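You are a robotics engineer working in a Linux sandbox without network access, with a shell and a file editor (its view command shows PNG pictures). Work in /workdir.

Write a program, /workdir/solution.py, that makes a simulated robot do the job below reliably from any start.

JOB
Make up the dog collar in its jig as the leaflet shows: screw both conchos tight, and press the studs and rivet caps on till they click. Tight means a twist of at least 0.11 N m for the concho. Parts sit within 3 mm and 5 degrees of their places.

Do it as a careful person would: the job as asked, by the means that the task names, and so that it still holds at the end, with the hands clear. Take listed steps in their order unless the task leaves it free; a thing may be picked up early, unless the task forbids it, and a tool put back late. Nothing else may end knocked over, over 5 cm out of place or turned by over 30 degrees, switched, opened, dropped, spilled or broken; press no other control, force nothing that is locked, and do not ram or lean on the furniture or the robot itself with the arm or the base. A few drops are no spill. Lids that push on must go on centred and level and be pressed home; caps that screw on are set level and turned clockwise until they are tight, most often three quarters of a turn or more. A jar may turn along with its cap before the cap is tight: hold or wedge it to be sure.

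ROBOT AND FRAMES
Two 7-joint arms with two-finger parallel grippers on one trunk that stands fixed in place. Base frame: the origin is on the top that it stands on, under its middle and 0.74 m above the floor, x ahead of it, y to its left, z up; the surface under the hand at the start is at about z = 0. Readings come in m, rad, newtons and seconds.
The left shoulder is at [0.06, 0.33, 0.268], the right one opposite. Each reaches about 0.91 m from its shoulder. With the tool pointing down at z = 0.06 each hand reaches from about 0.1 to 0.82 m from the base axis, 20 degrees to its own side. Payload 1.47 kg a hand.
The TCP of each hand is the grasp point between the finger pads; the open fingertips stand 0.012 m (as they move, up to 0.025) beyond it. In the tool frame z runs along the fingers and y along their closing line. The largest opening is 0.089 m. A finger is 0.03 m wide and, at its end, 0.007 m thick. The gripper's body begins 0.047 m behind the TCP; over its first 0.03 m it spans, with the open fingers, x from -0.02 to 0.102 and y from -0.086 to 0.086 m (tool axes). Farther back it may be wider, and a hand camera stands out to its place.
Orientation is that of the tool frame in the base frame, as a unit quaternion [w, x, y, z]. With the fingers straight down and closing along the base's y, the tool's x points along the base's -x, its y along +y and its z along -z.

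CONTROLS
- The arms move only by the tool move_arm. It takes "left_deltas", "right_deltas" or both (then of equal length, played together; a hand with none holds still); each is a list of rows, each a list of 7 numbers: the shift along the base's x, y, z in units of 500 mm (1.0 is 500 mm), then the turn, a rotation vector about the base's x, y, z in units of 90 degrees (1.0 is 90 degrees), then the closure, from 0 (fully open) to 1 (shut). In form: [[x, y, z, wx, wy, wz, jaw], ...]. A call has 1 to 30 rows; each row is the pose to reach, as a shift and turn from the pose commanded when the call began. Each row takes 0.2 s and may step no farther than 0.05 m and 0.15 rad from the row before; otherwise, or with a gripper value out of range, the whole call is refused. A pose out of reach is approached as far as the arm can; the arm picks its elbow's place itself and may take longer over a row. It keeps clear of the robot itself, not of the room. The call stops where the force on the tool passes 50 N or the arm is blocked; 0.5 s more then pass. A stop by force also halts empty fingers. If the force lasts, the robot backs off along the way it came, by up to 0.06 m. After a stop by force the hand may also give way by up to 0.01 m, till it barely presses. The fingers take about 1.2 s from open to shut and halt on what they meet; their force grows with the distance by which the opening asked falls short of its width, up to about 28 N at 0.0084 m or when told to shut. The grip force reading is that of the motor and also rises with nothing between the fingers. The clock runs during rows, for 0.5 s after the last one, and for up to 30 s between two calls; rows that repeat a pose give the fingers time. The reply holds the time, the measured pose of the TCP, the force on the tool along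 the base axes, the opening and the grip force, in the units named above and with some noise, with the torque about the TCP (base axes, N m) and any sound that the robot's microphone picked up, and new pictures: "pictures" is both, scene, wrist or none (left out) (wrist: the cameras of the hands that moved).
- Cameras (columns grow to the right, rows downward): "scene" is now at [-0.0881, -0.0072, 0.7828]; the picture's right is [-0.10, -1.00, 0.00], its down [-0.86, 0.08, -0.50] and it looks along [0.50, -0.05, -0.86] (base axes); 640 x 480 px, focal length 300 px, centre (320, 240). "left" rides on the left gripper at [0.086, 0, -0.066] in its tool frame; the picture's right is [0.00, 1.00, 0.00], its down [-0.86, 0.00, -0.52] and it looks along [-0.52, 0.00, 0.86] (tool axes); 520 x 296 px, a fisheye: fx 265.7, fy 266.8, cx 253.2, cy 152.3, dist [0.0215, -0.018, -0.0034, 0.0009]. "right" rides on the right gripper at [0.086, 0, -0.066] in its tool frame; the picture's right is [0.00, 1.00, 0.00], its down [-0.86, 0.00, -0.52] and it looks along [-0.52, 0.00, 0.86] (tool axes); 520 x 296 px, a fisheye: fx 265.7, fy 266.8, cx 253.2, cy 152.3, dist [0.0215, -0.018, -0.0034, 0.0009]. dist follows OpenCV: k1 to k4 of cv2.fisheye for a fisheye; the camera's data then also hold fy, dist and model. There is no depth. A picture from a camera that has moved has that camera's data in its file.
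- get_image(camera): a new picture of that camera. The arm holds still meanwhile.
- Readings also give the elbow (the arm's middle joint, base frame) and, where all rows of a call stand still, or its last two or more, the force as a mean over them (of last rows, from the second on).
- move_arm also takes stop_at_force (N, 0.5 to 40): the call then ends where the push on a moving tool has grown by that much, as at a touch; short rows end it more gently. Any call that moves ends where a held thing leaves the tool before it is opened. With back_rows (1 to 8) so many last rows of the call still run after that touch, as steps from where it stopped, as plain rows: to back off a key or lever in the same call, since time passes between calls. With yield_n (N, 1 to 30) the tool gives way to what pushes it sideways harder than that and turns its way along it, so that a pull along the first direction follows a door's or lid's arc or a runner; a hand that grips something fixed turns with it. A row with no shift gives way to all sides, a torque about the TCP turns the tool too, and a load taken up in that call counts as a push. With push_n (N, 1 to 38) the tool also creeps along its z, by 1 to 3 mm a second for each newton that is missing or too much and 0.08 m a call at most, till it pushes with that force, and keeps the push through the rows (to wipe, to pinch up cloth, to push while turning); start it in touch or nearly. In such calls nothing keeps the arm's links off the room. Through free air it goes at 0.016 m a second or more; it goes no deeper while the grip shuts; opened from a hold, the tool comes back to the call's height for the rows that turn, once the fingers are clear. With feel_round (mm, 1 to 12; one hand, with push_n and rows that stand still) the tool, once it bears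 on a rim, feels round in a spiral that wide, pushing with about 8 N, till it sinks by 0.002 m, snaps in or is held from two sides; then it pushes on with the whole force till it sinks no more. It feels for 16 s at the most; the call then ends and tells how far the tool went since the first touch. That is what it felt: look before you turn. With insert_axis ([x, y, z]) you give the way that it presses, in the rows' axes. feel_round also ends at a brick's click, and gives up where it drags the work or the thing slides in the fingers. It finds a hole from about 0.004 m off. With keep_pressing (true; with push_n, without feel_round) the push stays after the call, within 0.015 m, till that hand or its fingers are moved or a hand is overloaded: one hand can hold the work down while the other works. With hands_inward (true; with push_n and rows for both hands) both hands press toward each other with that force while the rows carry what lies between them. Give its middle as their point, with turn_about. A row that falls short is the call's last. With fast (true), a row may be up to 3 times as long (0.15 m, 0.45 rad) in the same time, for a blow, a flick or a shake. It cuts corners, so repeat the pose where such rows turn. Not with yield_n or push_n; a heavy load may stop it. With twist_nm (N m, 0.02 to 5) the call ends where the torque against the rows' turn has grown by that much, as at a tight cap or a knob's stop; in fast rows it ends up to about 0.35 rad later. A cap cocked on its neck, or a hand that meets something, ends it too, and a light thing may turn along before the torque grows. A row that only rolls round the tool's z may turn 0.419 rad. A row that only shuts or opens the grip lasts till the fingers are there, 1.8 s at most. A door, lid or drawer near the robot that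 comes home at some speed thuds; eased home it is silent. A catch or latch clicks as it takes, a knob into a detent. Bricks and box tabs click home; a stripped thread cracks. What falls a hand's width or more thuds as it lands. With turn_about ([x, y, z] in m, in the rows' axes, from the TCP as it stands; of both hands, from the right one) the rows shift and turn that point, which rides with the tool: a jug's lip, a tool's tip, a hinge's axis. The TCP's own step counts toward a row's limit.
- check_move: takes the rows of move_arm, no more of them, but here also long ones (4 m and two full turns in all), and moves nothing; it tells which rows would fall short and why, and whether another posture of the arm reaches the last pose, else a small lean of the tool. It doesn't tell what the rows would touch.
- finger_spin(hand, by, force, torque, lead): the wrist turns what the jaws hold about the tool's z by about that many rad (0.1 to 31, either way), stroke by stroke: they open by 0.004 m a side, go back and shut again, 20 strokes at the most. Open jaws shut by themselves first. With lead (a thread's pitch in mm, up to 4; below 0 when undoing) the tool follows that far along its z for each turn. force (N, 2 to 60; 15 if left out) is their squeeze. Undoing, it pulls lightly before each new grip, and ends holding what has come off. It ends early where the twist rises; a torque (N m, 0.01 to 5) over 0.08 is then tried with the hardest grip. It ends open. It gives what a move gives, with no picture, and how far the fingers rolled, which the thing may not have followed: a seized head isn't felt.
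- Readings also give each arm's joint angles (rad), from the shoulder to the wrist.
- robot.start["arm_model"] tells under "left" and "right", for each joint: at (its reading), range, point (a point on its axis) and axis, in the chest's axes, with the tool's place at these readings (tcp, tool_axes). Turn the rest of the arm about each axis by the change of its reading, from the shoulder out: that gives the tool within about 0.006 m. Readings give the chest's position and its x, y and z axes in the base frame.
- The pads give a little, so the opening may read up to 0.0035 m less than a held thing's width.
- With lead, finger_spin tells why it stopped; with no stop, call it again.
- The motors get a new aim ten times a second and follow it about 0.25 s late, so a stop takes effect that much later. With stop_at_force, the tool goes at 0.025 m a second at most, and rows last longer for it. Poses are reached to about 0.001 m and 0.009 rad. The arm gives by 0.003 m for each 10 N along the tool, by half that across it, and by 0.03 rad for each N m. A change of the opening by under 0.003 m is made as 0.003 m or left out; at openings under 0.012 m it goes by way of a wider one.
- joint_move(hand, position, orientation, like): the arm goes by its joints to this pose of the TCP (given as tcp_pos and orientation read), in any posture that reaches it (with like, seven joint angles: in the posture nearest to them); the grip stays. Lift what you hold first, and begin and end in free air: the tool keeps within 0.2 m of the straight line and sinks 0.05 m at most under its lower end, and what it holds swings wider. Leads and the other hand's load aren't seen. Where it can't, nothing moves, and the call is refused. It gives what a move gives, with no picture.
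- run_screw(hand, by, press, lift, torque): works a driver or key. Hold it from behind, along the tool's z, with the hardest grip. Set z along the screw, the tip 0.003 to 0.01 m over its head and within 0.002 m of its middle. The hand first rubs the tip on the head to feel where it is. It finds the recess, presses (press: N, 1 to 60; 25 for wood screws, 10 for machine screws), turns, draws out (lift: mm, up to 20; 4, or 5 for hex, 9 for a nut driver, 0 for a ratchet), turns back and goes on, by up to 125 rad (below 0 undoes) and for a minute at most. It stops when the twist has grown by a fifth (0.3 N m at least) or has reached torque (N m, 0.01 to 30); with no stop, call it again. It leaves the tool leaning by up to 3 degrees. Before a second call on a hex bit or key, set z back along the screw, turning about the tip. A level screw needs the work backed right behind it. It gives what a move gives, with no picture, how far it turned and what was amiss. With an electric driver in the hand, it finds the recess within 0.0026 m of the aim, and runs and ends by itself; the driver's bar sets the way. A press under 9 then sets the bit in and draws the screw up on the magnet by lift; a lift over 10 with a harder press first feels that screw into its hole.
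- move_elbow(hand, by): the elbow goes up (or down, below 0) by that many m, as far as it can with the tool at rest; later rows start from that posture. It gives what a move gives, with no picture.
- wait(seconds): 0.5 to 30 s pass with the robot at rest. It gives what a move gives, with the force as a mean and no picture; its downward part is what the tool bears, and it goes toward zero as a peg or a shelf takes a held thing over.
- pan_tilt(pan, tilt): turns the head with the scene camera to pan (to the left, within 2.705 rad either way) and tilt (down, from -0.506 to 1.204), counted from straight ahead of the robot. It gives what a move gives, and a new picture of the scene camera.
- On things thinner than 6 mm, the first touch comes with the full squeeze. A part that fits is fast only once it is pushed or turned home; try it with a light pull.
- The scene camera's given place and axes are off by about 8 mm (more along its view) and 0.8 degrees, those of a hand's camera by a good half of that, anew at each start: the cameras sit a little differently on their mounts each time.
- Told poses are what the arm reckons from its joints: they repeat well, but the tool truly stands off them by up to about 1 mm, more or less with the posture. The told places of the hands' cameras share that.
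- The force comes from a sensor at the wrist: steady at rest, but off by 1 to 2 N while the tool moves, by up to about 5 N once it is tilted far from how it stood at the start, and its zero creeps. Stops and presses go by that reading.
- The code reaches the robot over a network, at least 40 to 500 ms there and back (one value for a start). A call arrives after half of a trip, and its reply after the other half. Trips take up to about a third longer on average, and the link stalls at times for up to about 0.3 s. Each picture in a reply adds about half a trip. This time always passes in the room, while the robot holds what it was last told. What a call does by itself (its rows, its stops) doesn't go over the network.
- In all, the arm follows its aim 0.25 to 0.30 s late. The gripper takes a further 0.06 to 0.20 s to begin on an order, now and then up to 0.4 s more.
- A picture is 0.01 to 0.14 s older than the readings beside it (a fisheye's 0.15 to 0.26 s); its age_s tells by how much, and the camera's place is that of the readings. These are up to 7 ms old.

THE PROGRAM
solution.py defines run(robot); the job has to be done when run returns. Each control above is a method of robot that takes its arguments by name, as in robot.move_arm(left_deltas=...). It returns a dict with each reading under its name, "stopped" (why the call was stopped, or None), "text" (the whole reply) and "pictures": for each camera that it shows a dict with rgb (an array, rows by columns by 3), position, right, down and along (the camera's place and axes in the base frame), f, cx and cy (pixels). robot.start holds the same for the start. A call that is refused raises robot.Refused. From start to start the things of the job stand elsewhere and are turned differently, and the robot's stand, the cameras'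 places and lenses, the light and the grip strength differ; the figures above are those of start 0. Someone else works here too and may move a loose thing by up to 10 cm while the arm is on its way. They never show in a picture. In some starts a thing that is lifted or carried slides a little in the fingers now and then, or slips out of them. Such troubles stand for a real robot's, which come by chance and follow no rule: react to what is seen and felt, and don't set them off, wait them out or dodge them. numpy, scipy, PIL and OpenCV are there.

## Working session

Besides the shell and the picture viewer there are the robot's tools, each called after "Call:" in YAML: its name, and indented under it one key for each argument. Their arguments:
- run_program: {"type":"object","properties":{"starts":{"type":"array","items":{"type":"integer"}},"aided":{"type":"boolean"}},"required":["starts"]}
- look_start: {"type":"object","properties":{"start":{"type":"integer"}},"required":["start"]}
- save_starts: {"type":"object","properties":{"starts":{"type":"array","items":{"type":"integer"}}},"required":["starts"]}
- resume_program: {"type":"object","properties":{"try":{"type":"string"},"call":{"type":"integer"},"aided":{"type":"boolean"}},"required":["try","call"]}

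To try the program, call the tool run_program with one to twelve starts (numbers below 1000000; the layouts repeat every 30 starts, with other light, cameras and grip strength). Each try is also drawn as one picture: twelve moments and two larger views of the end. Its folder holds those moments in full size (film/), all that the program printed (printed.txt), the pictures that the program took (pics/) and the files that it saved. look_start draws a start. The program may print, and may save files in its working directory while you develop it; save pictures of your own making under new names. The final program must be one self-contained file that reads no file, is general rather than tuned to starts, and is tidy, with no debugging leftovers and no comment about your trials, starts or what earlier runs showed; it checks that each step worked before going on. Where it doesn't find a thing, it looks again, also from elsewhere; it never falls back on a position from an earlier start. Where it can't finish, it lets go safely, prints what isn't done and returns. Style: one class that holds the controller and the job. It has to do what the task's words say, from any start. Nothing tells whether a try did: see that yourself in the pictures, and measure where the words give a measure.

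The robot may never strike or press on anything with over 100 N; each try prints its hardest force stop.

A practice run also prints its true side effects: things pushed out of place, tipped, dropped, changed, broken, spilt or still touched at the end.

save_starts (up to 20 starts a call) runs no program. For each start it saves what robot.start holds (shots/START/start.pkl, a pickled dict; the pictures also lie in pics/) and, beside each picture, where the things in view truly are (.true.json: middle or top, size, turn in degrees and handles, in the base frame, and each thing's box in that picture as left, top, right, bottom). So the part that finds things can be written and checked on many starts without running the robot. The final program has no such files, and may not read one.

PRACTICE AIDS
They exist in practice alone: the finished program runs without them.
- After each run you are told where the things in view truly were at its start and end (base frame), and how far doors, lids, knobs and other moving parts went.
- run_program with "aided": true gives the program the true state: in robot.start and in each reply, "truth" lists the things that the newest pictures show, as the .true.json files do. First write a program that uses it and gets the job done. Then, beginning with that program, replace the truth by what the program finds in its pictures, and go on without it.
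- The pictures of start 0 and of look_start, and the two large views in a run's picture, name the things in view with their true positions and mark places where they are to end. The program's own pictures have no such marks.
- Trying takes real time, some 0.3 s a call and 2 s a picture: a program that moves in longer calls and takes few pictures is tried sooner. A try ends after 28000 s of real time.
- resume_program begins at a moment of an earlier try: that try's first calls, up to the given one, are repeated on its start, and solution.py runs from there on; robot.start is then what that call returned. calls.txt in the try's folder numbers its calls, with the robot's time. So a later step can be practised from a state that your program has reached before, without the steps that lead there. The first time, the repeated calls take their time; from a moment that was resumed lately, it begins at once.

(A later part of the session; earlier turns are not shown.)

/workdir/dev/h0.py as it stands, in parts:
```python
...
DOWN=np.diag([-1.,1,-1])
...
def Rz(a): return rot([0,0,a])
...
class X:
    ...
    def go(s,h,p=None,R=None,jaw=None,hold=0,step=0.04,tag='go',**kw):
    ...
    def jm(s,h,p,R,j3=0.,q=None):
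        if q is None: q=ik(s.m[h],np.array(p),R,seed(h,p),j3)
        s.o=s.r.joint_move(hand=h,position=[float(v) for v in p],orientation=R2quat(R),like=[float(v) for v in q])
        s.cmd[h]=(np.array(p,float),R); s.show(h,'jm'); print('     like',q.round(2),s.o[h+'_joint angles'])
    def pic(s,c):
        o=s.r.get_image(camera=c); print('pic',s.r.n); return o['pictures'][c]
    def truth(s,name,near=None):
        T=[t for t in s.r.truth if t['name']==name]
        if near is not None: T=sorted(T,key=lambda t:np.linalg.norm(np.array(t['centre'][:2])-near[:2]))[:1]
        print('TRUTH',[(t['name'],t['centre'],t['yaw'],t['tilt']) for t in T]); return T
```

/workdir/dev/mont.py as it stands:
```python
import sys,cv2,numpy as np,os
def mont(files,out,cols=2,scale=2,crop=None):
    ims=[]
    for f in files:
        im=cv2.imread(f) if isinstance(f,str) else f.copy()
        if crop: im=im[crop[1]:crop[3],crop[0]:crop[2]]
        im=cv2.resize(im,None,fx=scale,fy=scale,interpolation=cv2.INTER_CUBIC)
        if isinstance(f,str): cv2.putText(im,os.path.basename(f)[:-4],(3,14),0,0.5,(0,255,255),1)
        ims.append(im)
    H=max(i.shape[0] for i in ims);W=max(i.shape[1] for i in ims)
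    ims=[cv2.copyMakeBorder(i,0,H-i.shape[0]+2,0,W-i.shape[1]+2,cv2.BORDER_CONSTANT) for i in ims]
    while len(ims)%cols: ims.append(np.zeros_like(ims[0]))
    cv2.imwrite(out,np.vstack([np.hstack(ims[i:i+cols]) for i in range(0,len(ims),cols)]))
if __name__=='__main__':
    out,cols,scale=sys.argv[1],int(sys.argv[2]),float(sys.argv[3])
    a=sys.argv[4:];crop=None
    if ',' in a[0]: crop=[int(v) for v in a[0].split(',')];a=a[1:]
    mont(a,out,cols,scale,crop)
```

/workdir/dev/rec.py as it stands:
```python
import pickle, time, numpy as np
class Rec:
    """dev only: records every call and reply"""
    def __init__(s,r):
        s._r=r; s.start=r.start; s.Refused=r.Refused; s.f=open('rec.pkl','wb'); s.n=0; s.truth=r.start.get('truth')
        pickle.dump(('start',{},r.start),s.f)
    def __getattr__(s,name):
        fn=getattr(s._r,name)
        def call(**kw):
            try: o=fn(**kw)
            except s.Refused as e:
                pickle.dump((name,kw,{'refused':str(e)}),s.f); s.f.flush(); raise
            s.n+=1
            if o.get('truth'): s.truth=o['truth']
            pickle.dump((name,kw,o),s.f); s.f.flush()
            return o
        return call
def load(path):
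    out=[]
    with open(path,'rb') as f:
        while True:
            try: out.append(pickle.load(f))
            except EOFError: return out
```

View /workdir/view/a.png

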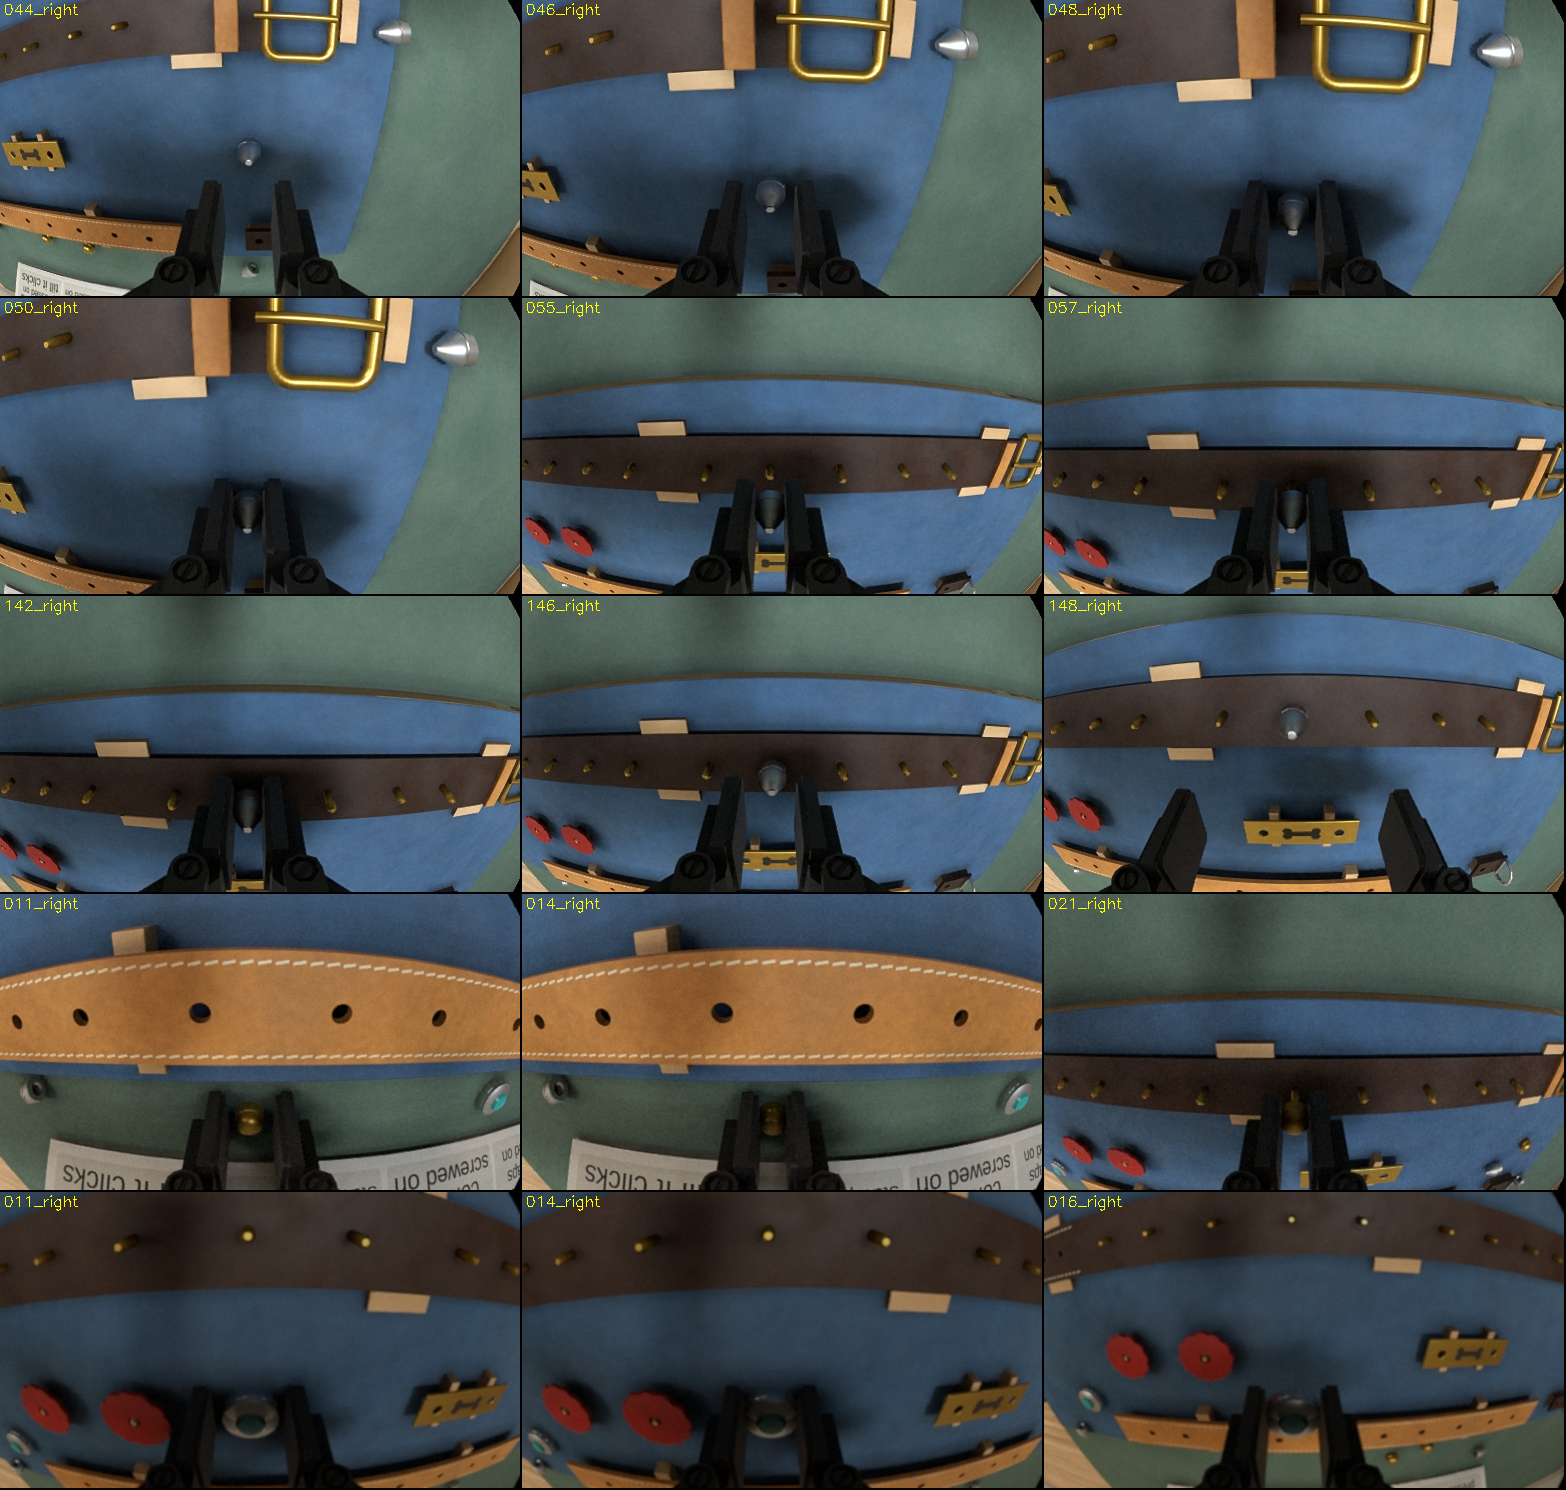

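```bash
cd /workdir; python - <<'E'
import sys; sys.path.insert(0,'dev')
from rec import load
import json,glob
L=load('runs/006_start2/rec.pkl')
for t in L[0][2]['truth']: print({k:v for k,v in t.items() if k not in('box','boxes')})
for s in [4,7,9,18,19,20,27,28,29]:
    T=json.load(open(glob.glob(f'shots/{s}/pics/*scene.true.json')[0]))
    T=T if isinstance(T,list) else T.get('things',T)
    print(s,[(t['name'][:6],t['centre'],t['yaw'],t['tilt']) for t in T if any(k in t['name'] for k in('stud','cap','concho','strap'))])
E
```

```text
{'name': 'tan face strap', 'centre': [0.363, -0.055, 0.024], 'size': [0.4, 0.033, 0.004], 'yaw': -90.0, 'tilt': 0, 'foot_top_z': [0.022, 0.026]}
{'name': 'brass collar plate', 'centre': [0.288, 0.02, 0.022], 'size': [0.072, 0.022, 0.002], 'yaw': -90.0, 'tilt': 0, 'foot_top_z': [0.021, 0.023]}
{'name': 'red rosette', 'centre': [0.288, -0.155, 0.023], 'size': [0.036, 0.036, 0.003], 'yaw': -90.0, 'tilt': 0, 'foot_top_z': [0.021, 0.024]}
{'name': 'red rosette', 'centre': [0.288, -0.215, 0.023], 'size': [0.036, 0.036, 0.003], 'yaw': -90.0, 'tilt': 0, 'foot_top_z': [0.021, 0.024]}
{'name': 'lead ring tab', 'centre': [0.361, 0.207, 0.036], 'size': [0.04, 0.028, 0.03], 'yaw': -90.0, 'tilt': 0, 'foot_top_z': [0.021, 0.051]}
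{'name': 'rivet cap', 'centre': [0.411, -0.046, 0.006], 'size': [0.013, 0.013, 0.012], 'yaw': -87.0, 'tilt': 0, 'foot_top_z': [0.0, 0.012]}
{'name': 'rivet cap', 'centre': [0.413, 0.017, 0.006], 'size': [0.013, 0.013, 0.012], 'yaw': -143.0, 'tilt': 0, 'foot_top_z': [0.0, 0.012]}
{'name': 'concho', 'centre': [0.409, -0.166, 0.012], 'size': [0.025, 0.025, 0.014], 'yaw': -92.0, 'tilt': 33, 'foot_top_z': [0.0, 0.025]}
{'name': 'concho', 'centre': [0.27, -0.368, 0.019], 'size': [0.025, 0.025, 0.014], 'yaw': -93.0, 'tilt': 0, 'foot_top_z': [0.012, 0.026]}
{'name': 'cone stud', 'centre': [0.213, 0.267, 0.019], 'size': [0.014, 0.014, 0.018], 'yaw': -79.0, 'tilt': 90, 'foot_top_z': [0.012, 0.026]}
{'name': 'cone stud', 'centre': [0.288, 0.19, 0.021], 'size': [0.014, 0.014, 0.018], 'yaw': 90.0, 'tilt': 0, 'foot_top_z': [0.012, 0.03]}
{'name': 'cone stud', 'centre': [0.429, 0.188, 0.007], 'size': [0.014, 0.014, 0.018], 'yaw': -36.0, 'tilt': 90, 'foot_top_z': [0.0, 0.014]}
{'name': 'cone stud', 'centre': [0.422, -0.273, 0.006], 'size': [0.014, 0.014, 0.018], 'yaw': -3.0, 'tilt': 118, 'foot_top_z': [-0.007, 0.019]}
{'name': 'cone stud', 'centre': [0.394, -0.397, 0.007], 'size': [0.014, 0.014, 0.018], 'yaw': -22.0, 'tilt': 90, 'foot_top_z': [0.0, 0.014]}
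{'name': 'cone stud', 'centre': [0.267, -0.331, 0.019], 'size': [0.014, 0.014, 0.018], 'yaw': 25.0, 'tilt': 90, 'foot_top_z': [0.012, 0.026]}
{'name': 'collar leaflet', 'centre': [0.572, 0.034, 0.133], 'size': [0.42, 0.159, 0.265], 'yaw': -89.0, 'tilt': 0, 'foot_top_z': [0.0, 0.265]}
4 [('tan fa', [0.413, -0.005, 0.024], -90.0, 0), ('rivet ', [0.503, -0.107, 0.006], 18.0, 0), ('rivet ', [0.366, 0.173, 0.018], -131.0, 0), ('concho', [0.36, -0.005, 0.019], -163.0, 0), ('concho', [0.459, -0.254, 0.013], 40.0, 37), ('cone s', [0.265, 0.336, 0.006], 145.0, 118), ('cone s', [0.458, 0.161, 0.007], 73.0, 90), ('cone s', [0.499, 0.014, 0.007], -44.0, 90), ('cone s', [0.466, -0.312, 0.009], -19.0, 0), ('cone s', [0.41, -0.295, 0.019], -137.0, 90), ('cone s', [0.4, -0.255, 0.021], 90.0, 0)]
7 [('tan fa', [0.363, -0.105, 0.024], -90.0, 0), ('rivet ', [0.405, 0.152, 0.006], 18.0, 0), ('rivet ', [0.46, -0.213, 0.006], 75.0, 0), ('concho', [0.423, 0.042, 0.007], -137.0, 0), ('concho', [0.351, -0.392, 0.019], 37.0, 0), ('cone s', [0.277, 0.241, 0.007], 159.0, 90), ('cone s', [0.437, -0.159, 0.007], 39.0, 90), ('cone s', [0.429, -0.069, 0.007], 159.0, 90), ('cone s', [0.248, -0.452, 0.007], -179.0, 90), ('cone s', [0.337, -0.453, 0.009], -97.0, 0), ('cone s', [0.38, -0.334, 0.019], -155.0, 90)]
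9 [('tan fa', [0.363, -0.005, 0.024], -90.0, 0), ('rivet ', [0.413, -0.03, 0.006], 15.0, 0), ('rivet ', [0.421, 0.082, 0.006], -172.0, 0), ('concho', [0.314, 0.0, 0.019], 5.0, 0), ('concho', [0.411, -0.233, 0.007], -83.0, 0), ('cone s', [0.331, 0.312, 0.019], -64.0, 90), ('cone s', [0.294, 0.253, 0.019], 39.0, 90), ('cone s', [0.451, 0.252, 0.007], 144.0, 90), ('cone s', [0.26, -0.314, 0.019], -85.0, 90), ('cone s', [0.319, -0.234, 0.019], 77.0, 90), ('cone s', [0.298, -0.306, 0.019], 159.0, 90)]
18 [('tan fa', [0.363, -0.055, 0.024], -90.0, 0), ('rivet ', [0.439, 0.156, 0.006], 66.0, 0), ('rivet ', [0.326, -0.101, 0.018], -84.0, 0), ('concho', [0.418, -0.132, 0.007], -46.0, 0), ('concho', [0.332, -0.317, 0.019], -166.0, 0), ('cone s', [0.32, 0.239, 0.019], -18.0, 90), ('cone s', [0.413, 0.084, 0.009], -8.0, 0), ('cone s', [0.315, -0.045, 0.019], 160.0, 90), ('cone s', [0.288, -0.27, 0.021], 90.0, 0), ('cone s', [0.259, -0.279, 0.019], -15.0, 90), ('cone s', [0.412, -0.272, 0.007], 142.0, 90)]
19 [('tan fa', [0.363, 0.045, 0.024], -90.0, 0), ('rivet ', [0.428, 0.098, 0.006], 127.0, 0), ('rivet ', [0.414, 0.134, 0.006], -1.0, 0), ('concho', [0.288, -0.001, 0.019], 90.0, 0), ('concho', [0.338, -0.185, 0.019], 7.0, 0), ('cone s', [0.32, 0.312, 0.019], -73.0, 90), ('cone s', [0.288, 0.29, 0.021], 90.0, 0), ('cone s', [0.442, 0.222, 0.007], 96.0, 90), ('cone s', [0.354, -0.296, 0.006], 100.0, 119), ('cone s', [0.388, -0.229, 0.019], -14.0, 90), ('cone s', [0.243, -0.275, 0.019], 58.0, 90)]
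20 [('tan fa', [0.363, -0.055, 0.024], -90.0, 0), ('rivet ', [0.266, 0.118, 0.018], -178.0, 0), ('rivet ', [0.268, 0.174, 0.018], 129.0, 0), ('concho', [0.288, -0.101, 0.019], 90.0, 0), ('concho', [0.384, -0.314, 0.019], -18.0, 0), ('cone s', [0.326, 0.272, 0.019], 171.0, 90), ('cone s', [0.316, 0.082, 0.019], 138.0, 90), ('cone s', [0.414, 0.011, 0.007], -65.0, 90), ('cone s', [0.306, -0.262, 0.019], -63.0, 90), ('cone s', [0.386, -0.366, 0.019], 21.0, 90), ('cone s', [0.296, -0.36, 0.019], -81.0, 90)]
27 [('tan fa', [0.413, -0.005, 0.024], -90.0, 0), ('rivet ', [0.489, 0.054, 0.006], -1.0, 0), ('rivet ', [0.481, 0.114, 0.006], -111.0, 88), ('concho', [0.489, -0.085, 0.007], -78.0, 0), ('concho', [0.267, -0.372, 0.007], -112.0, 164), ('cone s', [0.315, 0.343, 0.007], 116.0, 90), ('cone s', [0.459, 0.155, 0.007], -61.0, 90), ('cone s', [0.502, 0.252, 0.007], -133.0, 90), ('cone s', [0.377, -0.35, 0.009], -117.0, 0), ('cone s', [0.418, -0.317, 0.019], 113.0, 90), ('cone s', [0.343, -0.221, 0.019], 126.0, 90)]
28 [('tan fa', [0.413, -0.105, 0.024], -90.0, 0), ('rivet ', [0.464, -0.042, 0.006], -95.0, 0), ('rivet ', [0.472, -0.26, 0.006], -164.0, 0), ('concho', [0.493, -0.212, 0.007], 177.0, 0), ('concho', [0.404, -0.471, 0.007], 157.0, 164), ('cone s', [0.315, 0.245, 0.007], 48.0, 90), ('cone s', [0.466, 0.087, 0.007], -178.0, 90), ('cone s', [0.336, 0.133, 0.019], -13.0, 90), ('cone s', [0.411, -0.36, 0.019], 103.0, 90), ('cone s', [0.34, -0.392, 0.019], -90.0, 90), ('cone s', [0.298, -0.453, 0.007], 94.0, 90)]
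29 [('tan fa', [0.413, -0.005, 0.024], -90.0, 0), ('rivet ', [0.371, 0.236, 0.018], 126.0, 0), ('rivet ', [0.481, 0.128, 0.006], 111.0, 0), ('concho', [0.461, -0.094, 0.012], -7.0, 32), ('concho', [0.375, -0.369, 0.007], 124.0, 164), ('cone s', [0.331, 0.323, 0.019], 142.0, 90), ('cone s', [0.352, 0.191, 0.019], -77.0, 90), ('cone s', [0.504, -0.044, 0.007], -37.0, 90), ('cone s', [0.336, -0.351, 0.006], -76.0, 118), ('cone s', [0.423, -0.348, 0.006], 108.0, 119), ('cone s', [0.391, -0.346, 0.007], -164.0, 90)]
```

```bash
cd /workdir; cat >> dev/h0.py <<'E'
import builtins
_log=None
def print(*a,**k):
    global _log
    if _log is None: _log=open('log.txt','w')
    builtins.print(*a,**k,file=_log); _log.flush()
def tip(w): return 0.0254-0.055+np.sqrt(0.055**2-(w/2-0.0085)**2)
E
cat > solution.py <<'E'
import sys; sys.path.insert(0,'/workdir/dev')
from h0 import *
from h0 import print
def run(robot):
    x=X(robot); T0=robot.start['truth']
    def where(n): return [np.array(t['centre']) for t in T0 if t['name']==n and t['tilt']==0]
    c=where('tan face strap')[0]+[-0.083,0,0]; c[2]=0
    x.jm('left',[0.22,0.52,0.25],Rz(-0.5)@DOWN)
    h='right'; Z=np.array([0,0,1.]); XY=np.array([1,1,0.])
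    def post(y): return c+[-0.07,0.012+y,0]
    def pick(P,zt,w,R):
        x.jm(h,P*XY+Z*0.14,R)
        x.go(h,P*XY+Z*(zt+tip(w)),jaw=min(w+0.012,0.089),hold=1); x.pic(h)
        x.go(h,jaw=0,hold=2); x.pic(h)
        x.go(h,P*XY+Z*0.075); x.pic(h)
    def lay(name,Q,z0,z1,w):
        x.go(h,Q+Z*0.075); x.go(h,Q+Z*(z0+tip(w)),hold=1); x.pic(h)
        for z in np.arange(z0-0.002,z1-1e-4,-0.002):
            x.go(h,Q+Z*(z+tip(w)),hold=2,tag=name)
            if abs(x.o[h+'_wrist_force'][2])>8: break
        x.pic(h); x.go(h,jaw=w+0.008,hold=1); x.go(h,Q+Z*0.09); x.pic(h); x.truth(name,Q)
    RX=Rz(np.pi/2)@DOWN
    pick(where('tan face strap')[0],0.0215,0.033,RX); lay('tan face strap',post(0),0.031,0.017,0.033)
    pick(where('brass collar plate')[0],0.020,0.072,DOWN); lay('brass collar plate',post(0),0.031,0.021,0.072)
    for P,y in zip(where('red rosette'),(0.096,-0.096)):
        pick(P,0.0205,0.036,RX); lay('red rosette',post(y),0.031,0.021,0.036)
    P=where('lead ring tab')[0]+[0,-0.014,0]
    pick(P,0.0205,0.022,RX); lay('lead ring tab',post(0.166)+[0,-0.004,0],0.031,0.021,0.022)
    x.go(h,post(0)+Z*0.12,DOWN); x.pic(h)
    print('CALLS',x.r.n)
E
```

```text
(no output)
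```

Call:
run_program:
  starts: [18,4]
  aided: true

```text
start 18: the program ran to its end; ended at 125 s after 100 calls; force stops 0; side effects: none; picture: runs/007_start18/film.png
truly, at the start (base frame, m): tan face strap middle [0.363, -0.055, 0.024], turned -90.0 degrees; brass collar plate middle [0.288, 0.02, 0.022], turned -90.0 degrees; red rosette middle [0.288, -0.155, 0.023], turned -90.0 degrees; red rosette middle [0.288, -0.215, 0.023], turned -90.0 degrees; lead ring tab middle [0.361, 0.207, 0.036], turned -90.0 degrees; rivet cap middle [0.439, 0.156, 0.006], turned 66.0 degrees; rivet cap middle [0.326, -0.101, 0.018], turned -84.0 degrees; concho middle [0.418, -0.132, 0.007], turned -46.0 degrees; concho middle [0.332, -0.317, 0.019], turned -166.0 degrees; cone stud middle [0.32, 0.239, 0.019], turned -18.0 degrees; cone stud middle [0.413, 0.084, 0.009], turned -8.0 degrees; cone stud middle [0.315, -0.045, 0.019], turned 160.0 degrees; cone stud middle [0.288, -0.27, 0.021], turned 90.0 degrees; cone stud middle [0.259, -0.279, 0.019], turned -15.0 degrees; cone stud middle [0.412, -0.272, 0.007], turned 142.0 degrees; collar leaflet middle [0.556, -0.001, 0.133], turned -90.0 degrees
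truly, at the end (base frame, m): tan face strap middle [0.21, -0.042, 0.018], turned -90.0 degrees; brass collar plate middle [0.21, -0.042, 0.021], turned -90.0 degrees; red rosette middle [0.21, 0.054, 0.021], turned -90.0 degrees; red rosette middle [0.21, -0.138, 0.021], turned -90.0 degrees; lead ring tab middle [0.21, 0.133, 0.034], turned -90.0 degrees; rivet cap middle [0.439, 0.156, 0.006], turned 66.0 degrees; rivet cap middle [0.326, -0.101, 0.018], turned -84.0 degrees; concho middle [0.418, -0.132, 0.007], turned -46.0 degrees; concho middle [0.332, -0.317, 0.019], turned -166.0 degrees; cone stud middle [0.32, 0.239, 0.019], turned -18.0 degrees; cone stud middle [0.413, 0.084, 0.009], turned -8.0 degrees; cone stud middle [0.315, -0.045, 0.019], turned 160.0 degrees; cone stud middle [0.288, -0.27, 0.021], turned 90.0 degrees; cone stud middle [0.259, -0.279, 0.019], turned -15.0 degrees; cone stud middle [0.412, -0.272, 0.007], turned 142.0 degrees; collar strap middle [0.21, -0.052, 0.02], turned -90.0 degrees

start 4: the program ran to its end; ended at 141 s after 100 calls; force stops 0; side effects: none; picture: runs/007_start4/film.png
truly, at the start (base frame, m): tan face strap middle [0.413, -0.005, 0.024], turned -90.0 degrees; brass collar plate middle [0.338, 0.07, 0.022], turned -90.0 degrees; red rosette middle [0.338, -0.105, 0.023], turned -90.0 degrees; red rosette middle [0.338, -0.165, 0.023], turned -90.0 degrees; lead ring tab middle [0.411, 0.257, 0.036], turned -90.0 degrees; rivet cap middle [0.503, -0.107, 0.006], turned 18.0 degrees; rivet cap middle [0.366, 0.173, 0.018], turned -131.0 degrees; concho middle [0.36, -0.005, 0.019], turned -163.0 degrees; concho middle [0.459, -0.254, 0.013], turned 40.0 degrees; cone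 stud middle [0.265, 0.336, 0.006], turned 145.0 degrees; cone stud middle [0.458, 0.161, 0.007], turned 73.0 degrees; cone stud middle [0.499, 0.014, 0.007], turned -44.0 degrees; cone stud middle [0.466, -0.312, 0.009], turned -19.0 degrees; cone stud middle [0.41, -0.295, 0.019], turned -137.0 degrees; cone stud middle [0.4, -0.255, 0.021], turned 90.0 degrees; collar board middle [0.33, -0.005, 0.013], turned -90.0 degrees
truly, at the end (base frame, m): tan face strap middle [0.26, 0.007, 0.018], turned -90.0 degrees; brass collar plate middle [0.339, 0.084, 0.022], turned -90.0 degrees; red rosette middle [0.26, 0.103, 0.021], turned -90.0 degrees; red rosette middle [0.26, -0.089, 0.021], turned -90.0 degrees; lead ring tab middle [0.26, 0.184, 0.034], turned -90.0 degrees; rivet cap middle [0.503, -0.107, 0.006], turned 18.0 degrees; rivet cap middle [0.366, 0.173, 0.018], turned -131.0 degrees; concho middle [0.36, -0.005, 0.019], turned -163.0 degrees; concho middle [0.459, -0.254, 0.013], turned 40.0 degrees; cone stud middle [0.265, 0.336, 0.006], turned 145.0 degrees; cone stud middle [0.458, 0.161, 0.007], turned 73.0 degrees; cone stud middle [0.499, 0.014, 0.007], turned -44.0 degrees; cone stud middle [0.466, -0.312, 0.009], turned -19.0 degrees; cone stud middle [0.41, -0.295, 0.019], turned -137.0 degrees; cone stud middle [0.4, -0.255, 0.021], turned 90.0 degrees; collar strap middle [0.26, -0.002, 0.02], turned -90.0 degrees
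```

```bash
cd /workdir; grep -v "^pic\|like" runs/007_start18/log.txt | cut -c1-190 | sed -n 1,200p | grep -v " go " ; echo; grep -v "^pic\|like" runs/007_start4/log.txt | cut -c1-220 | sed -n 12,40p
```

```text
[1] 5.7 jm l [220. 520. 250.] err [-0.4  0.2 -0.2] [ 0.  0. -1.] F [0.0, 0.3, 0.0] T [-0.03, 0.0, 0.0] w 0.0887 0.0  
[2] 11.9 jm r [363. -55. 140.] err [ 0.   0.2 -0.2] [-4. -1.  3.] F [0.3, -0.2, 0.2] T [0.03, 0.04, 0.0] w 0.0887 0.0  
[12] 21.2 tan face strap r [210.  -43.   53.8] err [-0.6 -0.5 -0.5] [1. 1. 3.] F [0.3, 0.0, -0.5] T [0.01, 0.05, 0.0] w 0.0329 27.4  
[13] 22.6 tan face strap r [210.  -43.   51.8] err [-0.3  0.   0.3] [1. 1. 3.] F [0.2, 0.1, -0.1] T [-0.02, 0.03, 0.0] w 0.0329 27.4  
[14] 23.9 tan face strap r [210.  -43.   49.8] err [-0.1 -0.2  0.1] [1. 1. 3.] F [-0.1, 0.0, -0.5] T [-0.01, -0.01, 0.0] w 0.0329 27.5  
[15] 25.2 tan face strap r [210.  -43.   47.8] err [-0.3 -0.1  0.2] [1. 1. 3.] F [0.1, 0.2, -0.3] T [-0.04, 0.02, 0.01] w 0.0329 28.0  
[16] 26.6 tan face strap r [210.  -43.   45.8] err [-0.5  0.  -0. ] [1. 1. 3.] F [0.3, -0.4, -0.3] T [0.07, 0.04, 0.01] w 0.0329 28.2  
[17] 27.9 tan face strap r [210.  -43.   43.8] err [-0.2  0.   0.5] [1. 1. 3.] F [0.7, -0.2, -0.1] T [0.04, 0.1, 0.01] w 0.0329 28.2  
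[18] 29.2 tan face strap r [210.  -43.   41.8] err [-0.4 -0.1  0.3] [1. 1. 3.] F [0.3, 0.0, -0.4] T [0.0, 0.05, 0.0] w 0.0329 28.5  
TRUTH [('tan face strap', [0.21, -0.043, 0.018], -90.0, 0)]
[23] 38.6 jm r [288.  20. 140.] err [0.  0.1 0.1] [ 0.  4. -2.] F [0.1, 0.1, 0.1] T [-0.02, 0.01, 0.0] w 0.0409 0.0  
[33] 48.1 brass collar plate r [210. -43.  47.] err [ 0.1 -0.4 -0. ] [ 4.  0. -2.] F [0.1, 0.2, -0.1] T [-0.03, 0.01, 0.01] w 0.072 27.2  
[34] 49.4 brass collar plate r [210. -43.  45.] err [ 0.3 -0.1 -0.3] [ 4.  0. -2.] F [-0.1, 0.1, 0.0] T [-0.02, -0.02, 0.01] w 0.072 27.5  
[35] 50.8 brass collar plate r [210. -43.  43.] err [0.3 0.2 0.3] [ 4.  0. -2.] F [0.4, 0.0, -0.2] T [0.01, 0.06, 0.01] w 0.072 27.6  
[36] 52.1 brass collar plate r [210. -43.  41.] err [ 0.3 -0.2  0.1] [ 4.  0. -2.] F [0.4, -0.2, -0.1] T [0.03, 0.06, 0.01] w 0.072 26.9  
[37] 53.5 brass collar plate r [210. -43.  39.] err [ 0.4 -0.1 -0. ] [ 4.  0. -2.] F [0.1, 0.0, 0.1] T [0.0, 0.02, 0.01] w 0.072 27.0  
TRUTH [('brass collar plate', [0.21, -0.042, 0.021], -90.0, 0)]
[42] 62.4 jm r [ 288. -155.  140.] err [ 0.  -0.1 -0.3] [ 1. -4. -1.] F [0.1, 0.4, -0.2] T [-0.06, 0.01, 0.0] w 0.08 0.1  
[52] 72.6 red rosette r [210.   53.   53.6] err [0.1 0.1 0. ] [0. 0. 0.] F [0.2, -0.4, 0.3] T [0.06, 0.03, 0.01] w 0.0359 27.8  
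[53] 74.0 red rosette r [210.   53.   51.6] err [ 0.1  0.2 -0.3] [0. 0. 0.] F [0.1, 0.0, 0.1] T [0.0, 0.01, 0.01] w 0.0359 27.9  
[54] 75.3 red rosette r [210.   53.   49.6] err [ 0.   0.2 -0.2] [0. 0. 0.] F [0.5, 0.2, 0.0] T [-0.03, 0.07, 0.01] w 0.0359 28.1  
[55] 76.6 red rosette r [210.   53.   47.6] err [0.3 0.2 0. ] [0. 0. 0.] F [0.2, 0.1, -0.1] T [-0.01, 0.02, 0.01] w 0.0359 27.7  
[56] 78.0 red rosette r [210.   53.   45.6] err [ 0.2  0.2 -0.1] [0. 0. 0.] F [0.2, 0.0, -0.1] T [0.01, 0.03, 0.01] w 0.0359 28.8  
TRUTH [('red rosette', [0.21, 0.054, 0.021], -90.0, 0)]
[61] 82.8 jm r [ 288. -215.  140.] err [-0.6 -0.2  0.1] [ 4. -1.  0.] F [0.3, -0.1, -0.4] T [0.02, 0.05, 0.01] w 0.0435 0.1  
[71] 92.5 red rosette r [ 210.  -139.    53.6] err [-0.2  0.  -0.2] [-0. -3.  0.] F [0.0, -0.4, 0.1] T [0.06, -0.01, 0.01] w 0.0359 27.9  
[72] 93.9 red rosette r [ 210.  -139.    51.6] err [-0.2  0.  -0.2] [-0. -3.  0.] F [0.4, -0.1, -0.1] T [0.02, 0.05, 0.0] w 0.0359 27.6  
[73] 95.2 red rosette r [ 210.  -139.    49.6] err [-0.3 -0.1 -0.1] [-0. -3.  0.] F [0.0, 0.2, -0.1] T [-0.02, 0.0, 0.01] w 0.0359 28.1  
[74] 96.6 red rosette r [ 210.  -139.    47.6] err [-0.3  0.  -0.1] [-0. -3.  0.] F [0.8, -0.1, 0.0] T [0.02, 0.12, 0.01] w 0.0359 27.8  
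[75] 97.9 red rosette r [ 210.  -139.    45.6] err [-0.1  0.3 -0.1] [-0. -3.  0.] F [0.5, -0.1, 0.1] T [0.02, 0.07, 0.01] w 0.0359 28.0  
TRUTH [('red rosette', [0.21, -0.138, 0.021], -90.0, 0)]
[80] 103.7 jm r [361. 193. 140.] err [ 0.4 -0.2 -0.7] [-1.  1. -3.] F [-0.1, -0.3, -0.1] T [0.05, -0.01, 0.01] w 0.0435 0.1  
[90] 113.7 lead ring tab r [210.  119.   54.3] err [ 0.1 -0.4 -0.1] [ 0.  0. -3.] F [0.2, -0.2, 0.1] T [0.03, 0.03, 0.01] w 0.022 28.1  
[91] 115.0 lead ring tab r [210.  119.   52.3] err [ 0.3 -0.4 -0.2] [ 0.  0. -3.] F [0.0, -0.2, 0.1] T [0.03, 0.0, 0.01] w 0.022 27.5  
[92] 116.3 lead ring tab r [210.  119.   50.3] err [ 0.4 -0.3 -0.2] [ 0.  0. -3.] F [0.4, 0.2, -0.1] T [-0.02, 0.06, 0.01] w 0.022 27.9  
[93] 117.7 lead ring tab r [210.  119.   48.3] err [ 0.  -0.5 -0.4] [ 0.  0. -3.] F [0.2, -0.7, -0.1] T [0.1, 0.02, 0.01] w 0.022 28.1  
[94] 119.0 lead ring tab r [210.  119.   46.3] err [ 0.3 -0.2 -0.5] [ 0.  0. -3.] F [0.1, -0.3, 0.0] T [0.04, 0.01, 0.01] w 0.022 28.1  
TRUTH [('lead ring tab', [0.21, 0.133, 0.034], -90.0, 0)]
CALLS 100

[16] 28.4 tan face strap r [260.    7.   45.8] err [ 0.   0.1 -0.2] [0. 0. 1.] F [-0.3, -0.3, -0.4] T [0.06, -0.04, 0.01] w 0.0328 28.0  
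[17] 29.8 tan face strap r [260.    7.   43.8] err [ 0.1  0.  -0.6] [-0. -3.  1.] F [-0.2, -0.1, -0.2] T [0.02, -0.04, 0.01] w 0.0328 28.2  
[18] 31.2 tan face strap r [260.    7.   41.8] err [-0.2 -0.2 -0.1] [0. 0. 1.] F [-0.4, -0.1, -0.4] T [0.02, -0.06, 0.01] w 0.0328 27.6  
[20] 33.3 go r [260.    7.   41.8] err [-0.1 -0.2 -0.1] [-0. -3.  3.] F [-0.4, -0.1, 0.1] T [0.02, -0.06, 0.01] w 0.041 0.0  
[21] 34.5 go r [260.   7.  90.] err [0.1 0.1 0.5] [ 1. -1.  3.] F [0.0, -0.1, 0.1] T [0.06, 0.0, 0.03] w 0.041 0.0  
TRUTH [('tan face strap', [0.26, 0.007, 0.018], -90.0, 0)]
[23] 41.2 jm r [338.  70. 140.] err [-0.1 -0.1  0.1] [-2.  4.  0.] F [0.0, -0.1, -0.1] T [0.01, -0.01, 0.01] w 0.041 0.1  
[24] 42.9 go r [338.  70.  38.] err [-0.3 -0.7 -0. ] [ 4.  0. -2.] F [-0.2, 0.0, 0.2] T [0.01, -0.04, 0.0] w 0.0835 0.0  
[26] 46.1 go r [338.  70.  38.] err [1.7 1.1 8.8] [24. -4.  0.] F [-2.5, -6.6, 17.1] T [0.57, 0.03, 0.13] w 0.041 24.2  
[28] 47.7 go r [338.  70.  75.] err [-0.5 -0.4 -0.2] [4. 4. 0.] F [0.2, 0.0, 0.1] T [0.01, 0.02, 0.01] w 0.0086 1.4 stopped in row 1 (right hand): the held thing left the tool; the commanded pose is now the measured one 
[30] 49.6 go r [260.   7.  75.] err [-0.3 -0.2  0. ] [-0. -4. -0.] F [-0.2, -0.1, 0.3] T [0.0, -0.02, 0.0] w 0.0 22.6  
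[31] 50.8 go r [260.   7.  49.] err [-0.3  0.5 -0.1] [0. 0. 0.] F [-0.1, 0.0, 0.1] T [-0.01, -0.01, 0.0] w 0.0 22.4  
[33] 52.6 brass collar plate r [260.   7.  47.] err [-0.2  0.2 -0. ] [0. 0. 0.] F [-0.5, -0.1, 0.2] T [0.02, -0.07, -0.01] w 0.0 22.8  
[34] 54.0 brass collar plate r [260.   7.  45.] err [-0.1  0.2  0.2] [0. 0. 0.] F [-0.2, -0.2, 0.0] T [0.03, -0.03, 0.0] w 0.0 22.9  
[35] 55.5 brass collar plate r [260.   7.  43.] err [0.3 0.6 1. ] [-0. -2. -0.] F [0.0, 0.1, 1.7] T [0.08, -0.06, 0.0] w 0.0 22.0  
[36] 56.9 brass collar plate r [260.   7.  41.] err [0.3 0.5 2.8] [-0. -2. -0.] F [-1.8, -2.4, 7.9] T [0.02, -0.05, -0.01] w 0.0 22.4  
[37] 58.3 brass collar plate r [260.   7.  39.] err [0.7 1.1 4.8] [-0. -2. -0.] F [-1.5, -2.5, 10.0] T [0.03, 0.0, -0.01] w 0.0 22.2  
[39] 62.0 go r [260.   7.  39.] err [0.5 0.6 4.7] [-2. -2.  2.] F [-0.2, 0.0, -0.1] T [0.01, -0.03, 0.01] w 0.0803 0.0  
[40] 64.0 go r [260.   7.  90.] err [ 0.2 -0.2 -0.2] [-4. -2.  2.] F [0.0, -0.1, -0.2] T [0.03, 0.0, 0.0] w 0.0803 0.1  
TRUTH [('brass collar plate', [0.339, 0.084, 0.022], -90.0, 0)]
[42] 70.3 jm r [ 338. -105.  140.] err [ 0.4  0.3 -0.9] [ 4. -4.  0.] F [-0.2, 0.3, 0.1] T [-0.04, -0.03, 0.0] w 0.0803 0.1  
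[43] 72.1 go r [ 338.  -105.    45.1] err [ 0.5  0.1 -0.4] [0. 3. 0.] F [0.1, 0.2, 0.4] T [-0.02, 0.01, 0.01] w 0.0476 0.0  
[45] 74.6 go r [ 338.  -105.    45.1] err [ 0.5  0.2 -0.1] [0. 3. 0.] F [0.2, 0.0, 0.6] T [0.0, 0.0, 0.01] w 0.0359 27.6  
[47] 76.0 go r [ 338. -105.   75.] err [ 0.4 -0.9 -0.4] [0. 3. 0.] F [0.3, -0.1, -0.3] T [0.02, 0.07, -0.01] w 0.0359 27.3  
[49] 78.5 go r [260. 103.  75.] err [-0.1  0.6 -0.5] [0. 3. 0.] F [-0.1, -0.3, -0.1] T [0.05, -0.02, 0.0] w 0.0359 27.6  
[50] 80.5 go r [260.  103.   55.6] err [0.7 0.1 0. ] [0. 3. 0.] F [-0.2, 0.0, 0.0] T [0.01, -0.01, 0.01] w 0.0359 28.2  
[52] 82.3 red rosette r [260.  103.   53.6] err [0.7 0.  0.9] [0. 3. 0.] F [0.0, 0.1, -0.1] T [-0.02, 0.0, 0.0] w 0.0359 28.2  
[53] 83.7 red rosette r [260.  103.   51.6] err [-0.2  0.   0.6] [0. 3. 0.] F [0.0, -0.1, -0.2] T [0.02, 0.0, 0.0] w 0.0359 28.1  
[54] 85.1 red rosette r [260.  103.   49.6] err [-0.2  0.3  0.2] [0. 3. 0.] F [0.1, 0.1, 0.2] T [0.0, 0.01, 0.0] w 0.0359 28.1  
```

```bash
cd /workdir; ls runs/007_start18/pics/*right.png | wc -l; python dev/mont.py view/a.png 4 0.9 $(ls runs/007_start18/pics/*right.png | sed -n '2p;3p;5p;6p;8p;9p;11p;12p;15p;17p;26p;27p;29p;30p;31p;32p')
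```

```text
32
```

View /workdir/view/a.png

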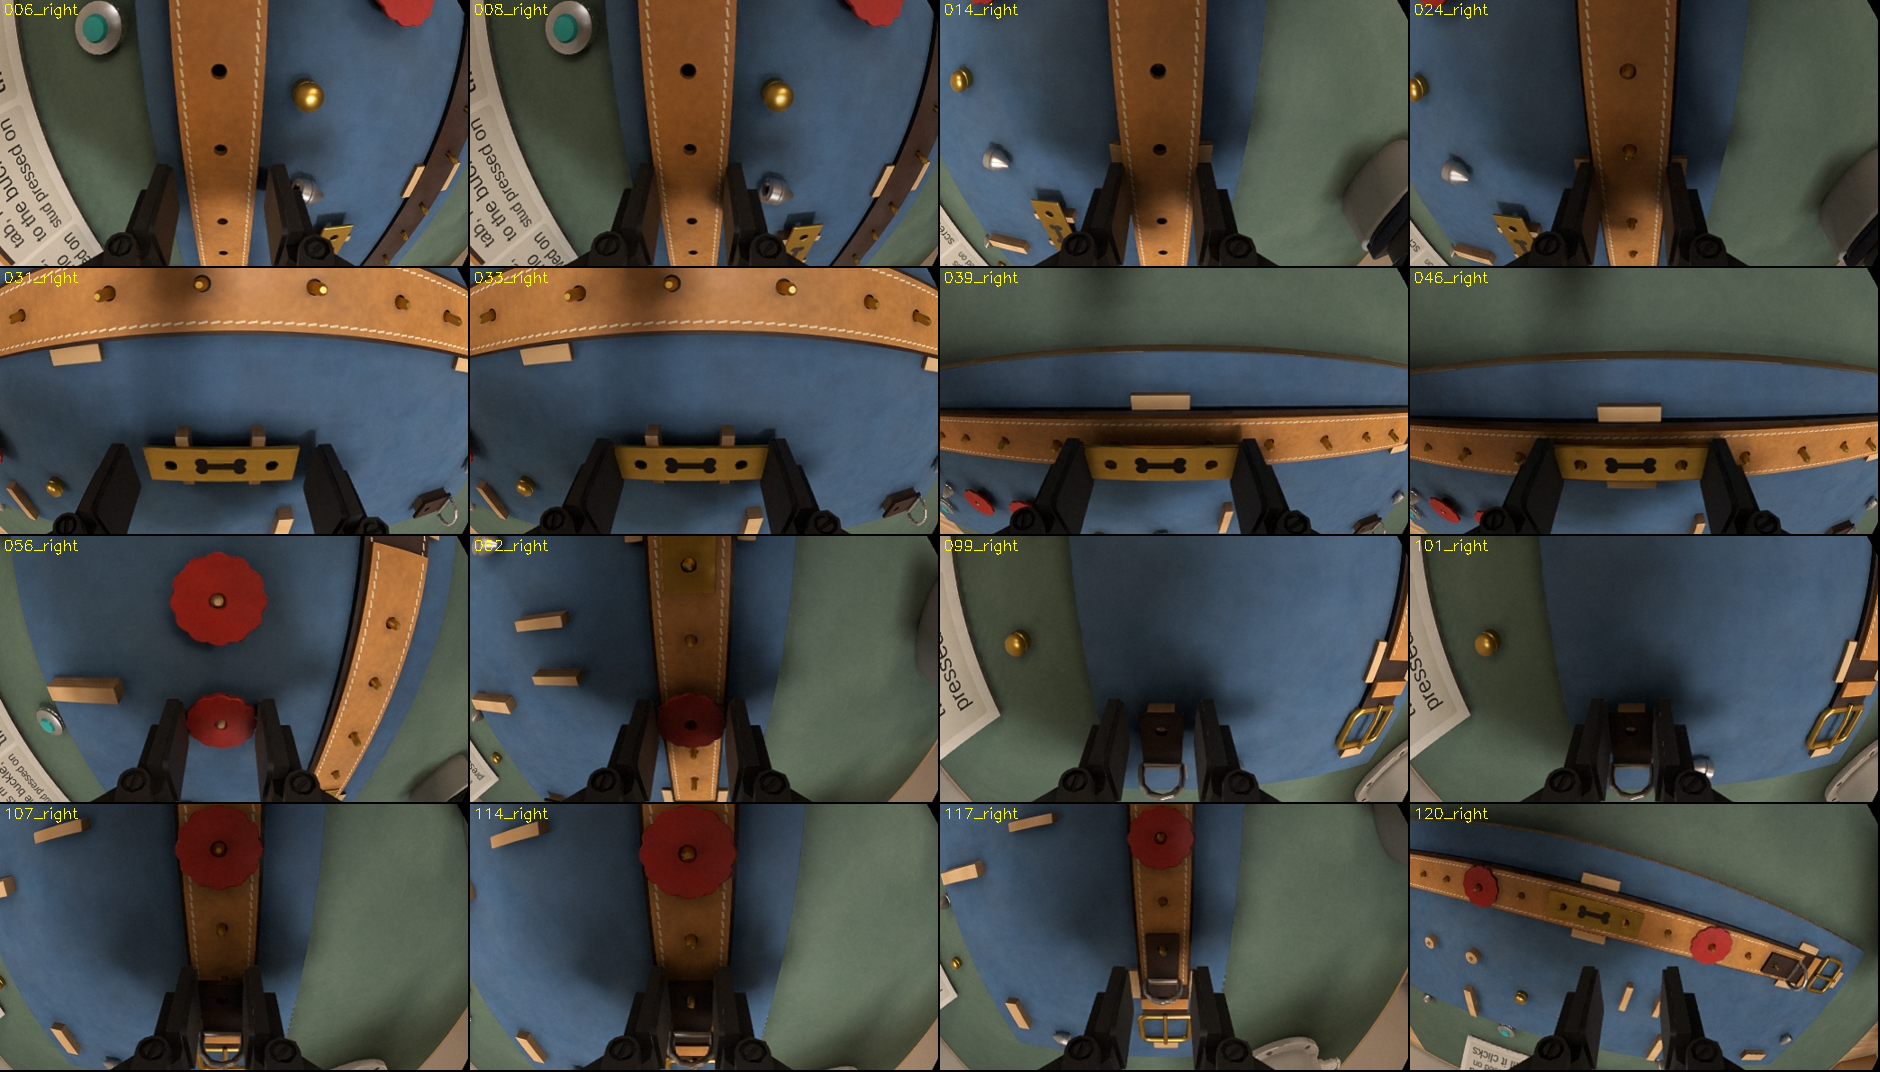

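```bash
cd /workdir; python dev/mont.py view/a.png 3 1 $(ls runs/007_start4/pics/*right.png | sed -n '7p;8p;9p'); python - <<'E'
import sys; sys.path.insert(0,'dev')
from rec import load
L=load('runs/007_start4/rec.pkl')
for i,(n,kw,o) in enumerate(L):
    for t in o.get('truth') or []:
        if 'plate' in t['name']: print(i,n,t['centre'],t['yaw'])
E
```

```text
0 start [0.338, 0.07, 0.022] -90.0
1 joint_move [0.338, 0.07, 0.022] -90.0
2 joint_move [0.338, 0.07, 0.022] -90.0
3 move_arm [0.338, 0.07, 0.022] -90.0
4 get_image [0.338, 0.07, 0.022] -90.0
5 move_arm [0.338, 0.07, 0.022] -90.0
6 get_image [0.338, 0.07, 0.022] -90.0
7 move_arm [0.338, 0.07, 0.022] -90.0
8 get_image [0.338, 0.07, 0.022] -90.0
9 move_arm [0.338, 0.07, 0.022] -90.0
10 move_arm [0.338, 0.07, 0.022] -90.0
11 get_image [0.338, 0.07, 0.022] -90.0
12 move_arm [0.338, 0.07, 0.022] -90.0
13 move_arm [0.338, 0.07, 0.022] -90.0
14 move_arm [0.338, 0.07, 0.022] -90.0
15 move_arm [0.338, 0.07, 0.022] -90.0
16 move_arm [0.338, 0.07, 0.022] -90.0
17 move_arm [0.338, 0.07, 0.022] -90.0
18 move_arm [0.338, 0.07, 0.022] -90.0
19 get_image [0.338, 0.07, 0.022] -90.0
20 move_arm [0.338, 0.07, 0.022] -90.0
21 move_arm [0.338, 0.07, 0.022] -90.0
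22 get_image [0.338, 0.07, 0.022] -90.0
23 joint_move [0.338, 0.07, 0.022] -90.0
24 move_arm [0.338, 0.07, 0.022] -90.0
25 get_image [0.338, 0.07, 0.022] -90.0
26 move_arm [0.34, 0.083, 0.027] -89.0
27 get_image [0.34, 0.083, 0.027] -89.0
28 move_arm [0.339, 0.084, 0.022] -90.0
29 get_image [0.339, 0.084, 0.022] -90.0
30 move_arm [0.339, 0.084, 0.022] -90.0
31 move_arm [0.339, 0.084, 0.022] -90.0
32 get_image [0.339, 0.084, 0.022] -90.0
33 move_arm [0.339, 0.084, 0.022] -90.0
34 move_arm [0.339, 0.084, 0.022] -90.0
35 move_arm [0.339, 0.084, 0.022] -90.0
36 move_arm [0.339, 0.084, 0.022] -90.0
37 move_arm [0.339, 0.084, 0.022] -90.0
38 get_image [0.339, 0.084, 0.022] -90.0
39 move_arm [0.339, 0.084, 0.022] -90.0
40 move_arm [0.339, 0.084, 0.022] -90.0
41 get_image [0.339, 0.084, 0.022] -90.0
42 joint_move [0.339, 0.084, 0.022] -90.0
43 move_arm [0.339, 0.084, 0.022] -90.0
44 get_image [0.339, 0.084, 0.022] -90.0
45 move_arm [0.339, 0.084, 0.022] -90.0
46 get_image [0.339, 0.084, 0.022] -90.0
47 move_arm [0.339, 0.084, 0.022] -90.0
48 get_image [0.339, 0.084, 0.022] -90.0
49 move_arm [0.339, 0.084, 0.022] -90.0
50 move_arm [0.339, 0.084, 0.022] -90.0
51 get_image [0.339, 0.084, 0.022] -90.0
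52 move_arm [0.339, 0.084, 0.022] -90.0
53 move_arm [0.339, 0.084, 0.022] -90.0
54 move_arm [0.339, 0.084, 0.022] -90.0
55 move_arm [0.339, 0.084, 0.022] -90.0
56 move_arm [0.339, 0.084, 0.022] -90.0
57 get_image [0.339, 0.084, 0.022] -90.0
58 move_arm [0.339, 0.084, 0.022] -90.0
59 move_arm [0.339, 0.084, 0.022] -90.0
60 get_image [0.339, 0.084, 0.022] -90.0
61 joint_move [0.339, 0.084, 0.022] -90.0
62 move_arm [0.339, 0.084, 0.022] -90.0
63 get_image [0.339, 0.084, 0.022] -90.0
64 move_arm [0.339, 0.084, 0.022] -90.0
65 get_image [0.339, 0.084, 0.022] -90.0
66 move_arm [0.339, 0.084, 0.022] -90.0
67 get_image [0.339, 0.084, 0.022] -90.0
68 move_arm [0.339, 0.084, 0.022] -90.0
69 move_arm [0.339, 0.084, 0.022] -90.0
70 get_image [0.339, 0.084, 0.022] -90.0
71 move_arm [0.339, 0.084, 0.022] -90.0
72 move_arm [0.339, 0.084, 0.022] -90.0
73 move_arm [0.339, 0.084, 0.022] -90.0
74 move_arm [0.339, 0.084, 0.022] -90.0
75 move_arm [0.339, 0.084, 0.022] -90.0
76 get_image [0.339, 0.084, 0.022] -90.0
77 move_arm [0.339, 0.084, 0.022] -90.0
78 move_arm [0.339, 0.084, 0.022] -90.0
79 get_image [0.339, 0.084, 0.022] -90.0
80 joint_move [0.339, 0.084, 0.022] -90.0
81 move_arm [0.339, 0.084, 0.022] -90.0
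82 get_image [0.339, 0.084, 0.022] -90.0
83 move_arm [0.339, 0.084, 0.022] -90.0
84 get_image [0.339, 0.084, 0.022] -90.0
85 move_arm [0.339, 0.084, 0.022] -90.0
86 get_image [0.339, 0.084, 0.022] -90.0
87 move_arm [0.339, 0.084, 0.022] -90.0
88 move_arm [0.339, 0.084, 0.022] -90.0
89 get_image [0.339, 0.084, 0.022] -90.0
90 move_arm [0.339, 0.084, 0.022] -90.0
91 move_arm [0.339, 0.084, 0.022] -90.0
92 move_arm [0.339, 0.084, 0.022] -90.0
93 move_arm [0.339, 0.084, 0.022] -90.0
94 move_arm [0.339, 0.084, 0.022] -90.0
95 get_image [0.339, 0.084, 0.022] -90.0
96 move_arm [0.339, 0.084, 0.022] -90.0
97 move_arm [0.339, 0.084, 0.022] -90.0
98 get_image [0.339, 0.084, 0.022] -90.0
99 move_arm [0.339, 0.084, 0.022] -90.0
100 get_image [0.339, 0.084, 0.022] -90.0
```

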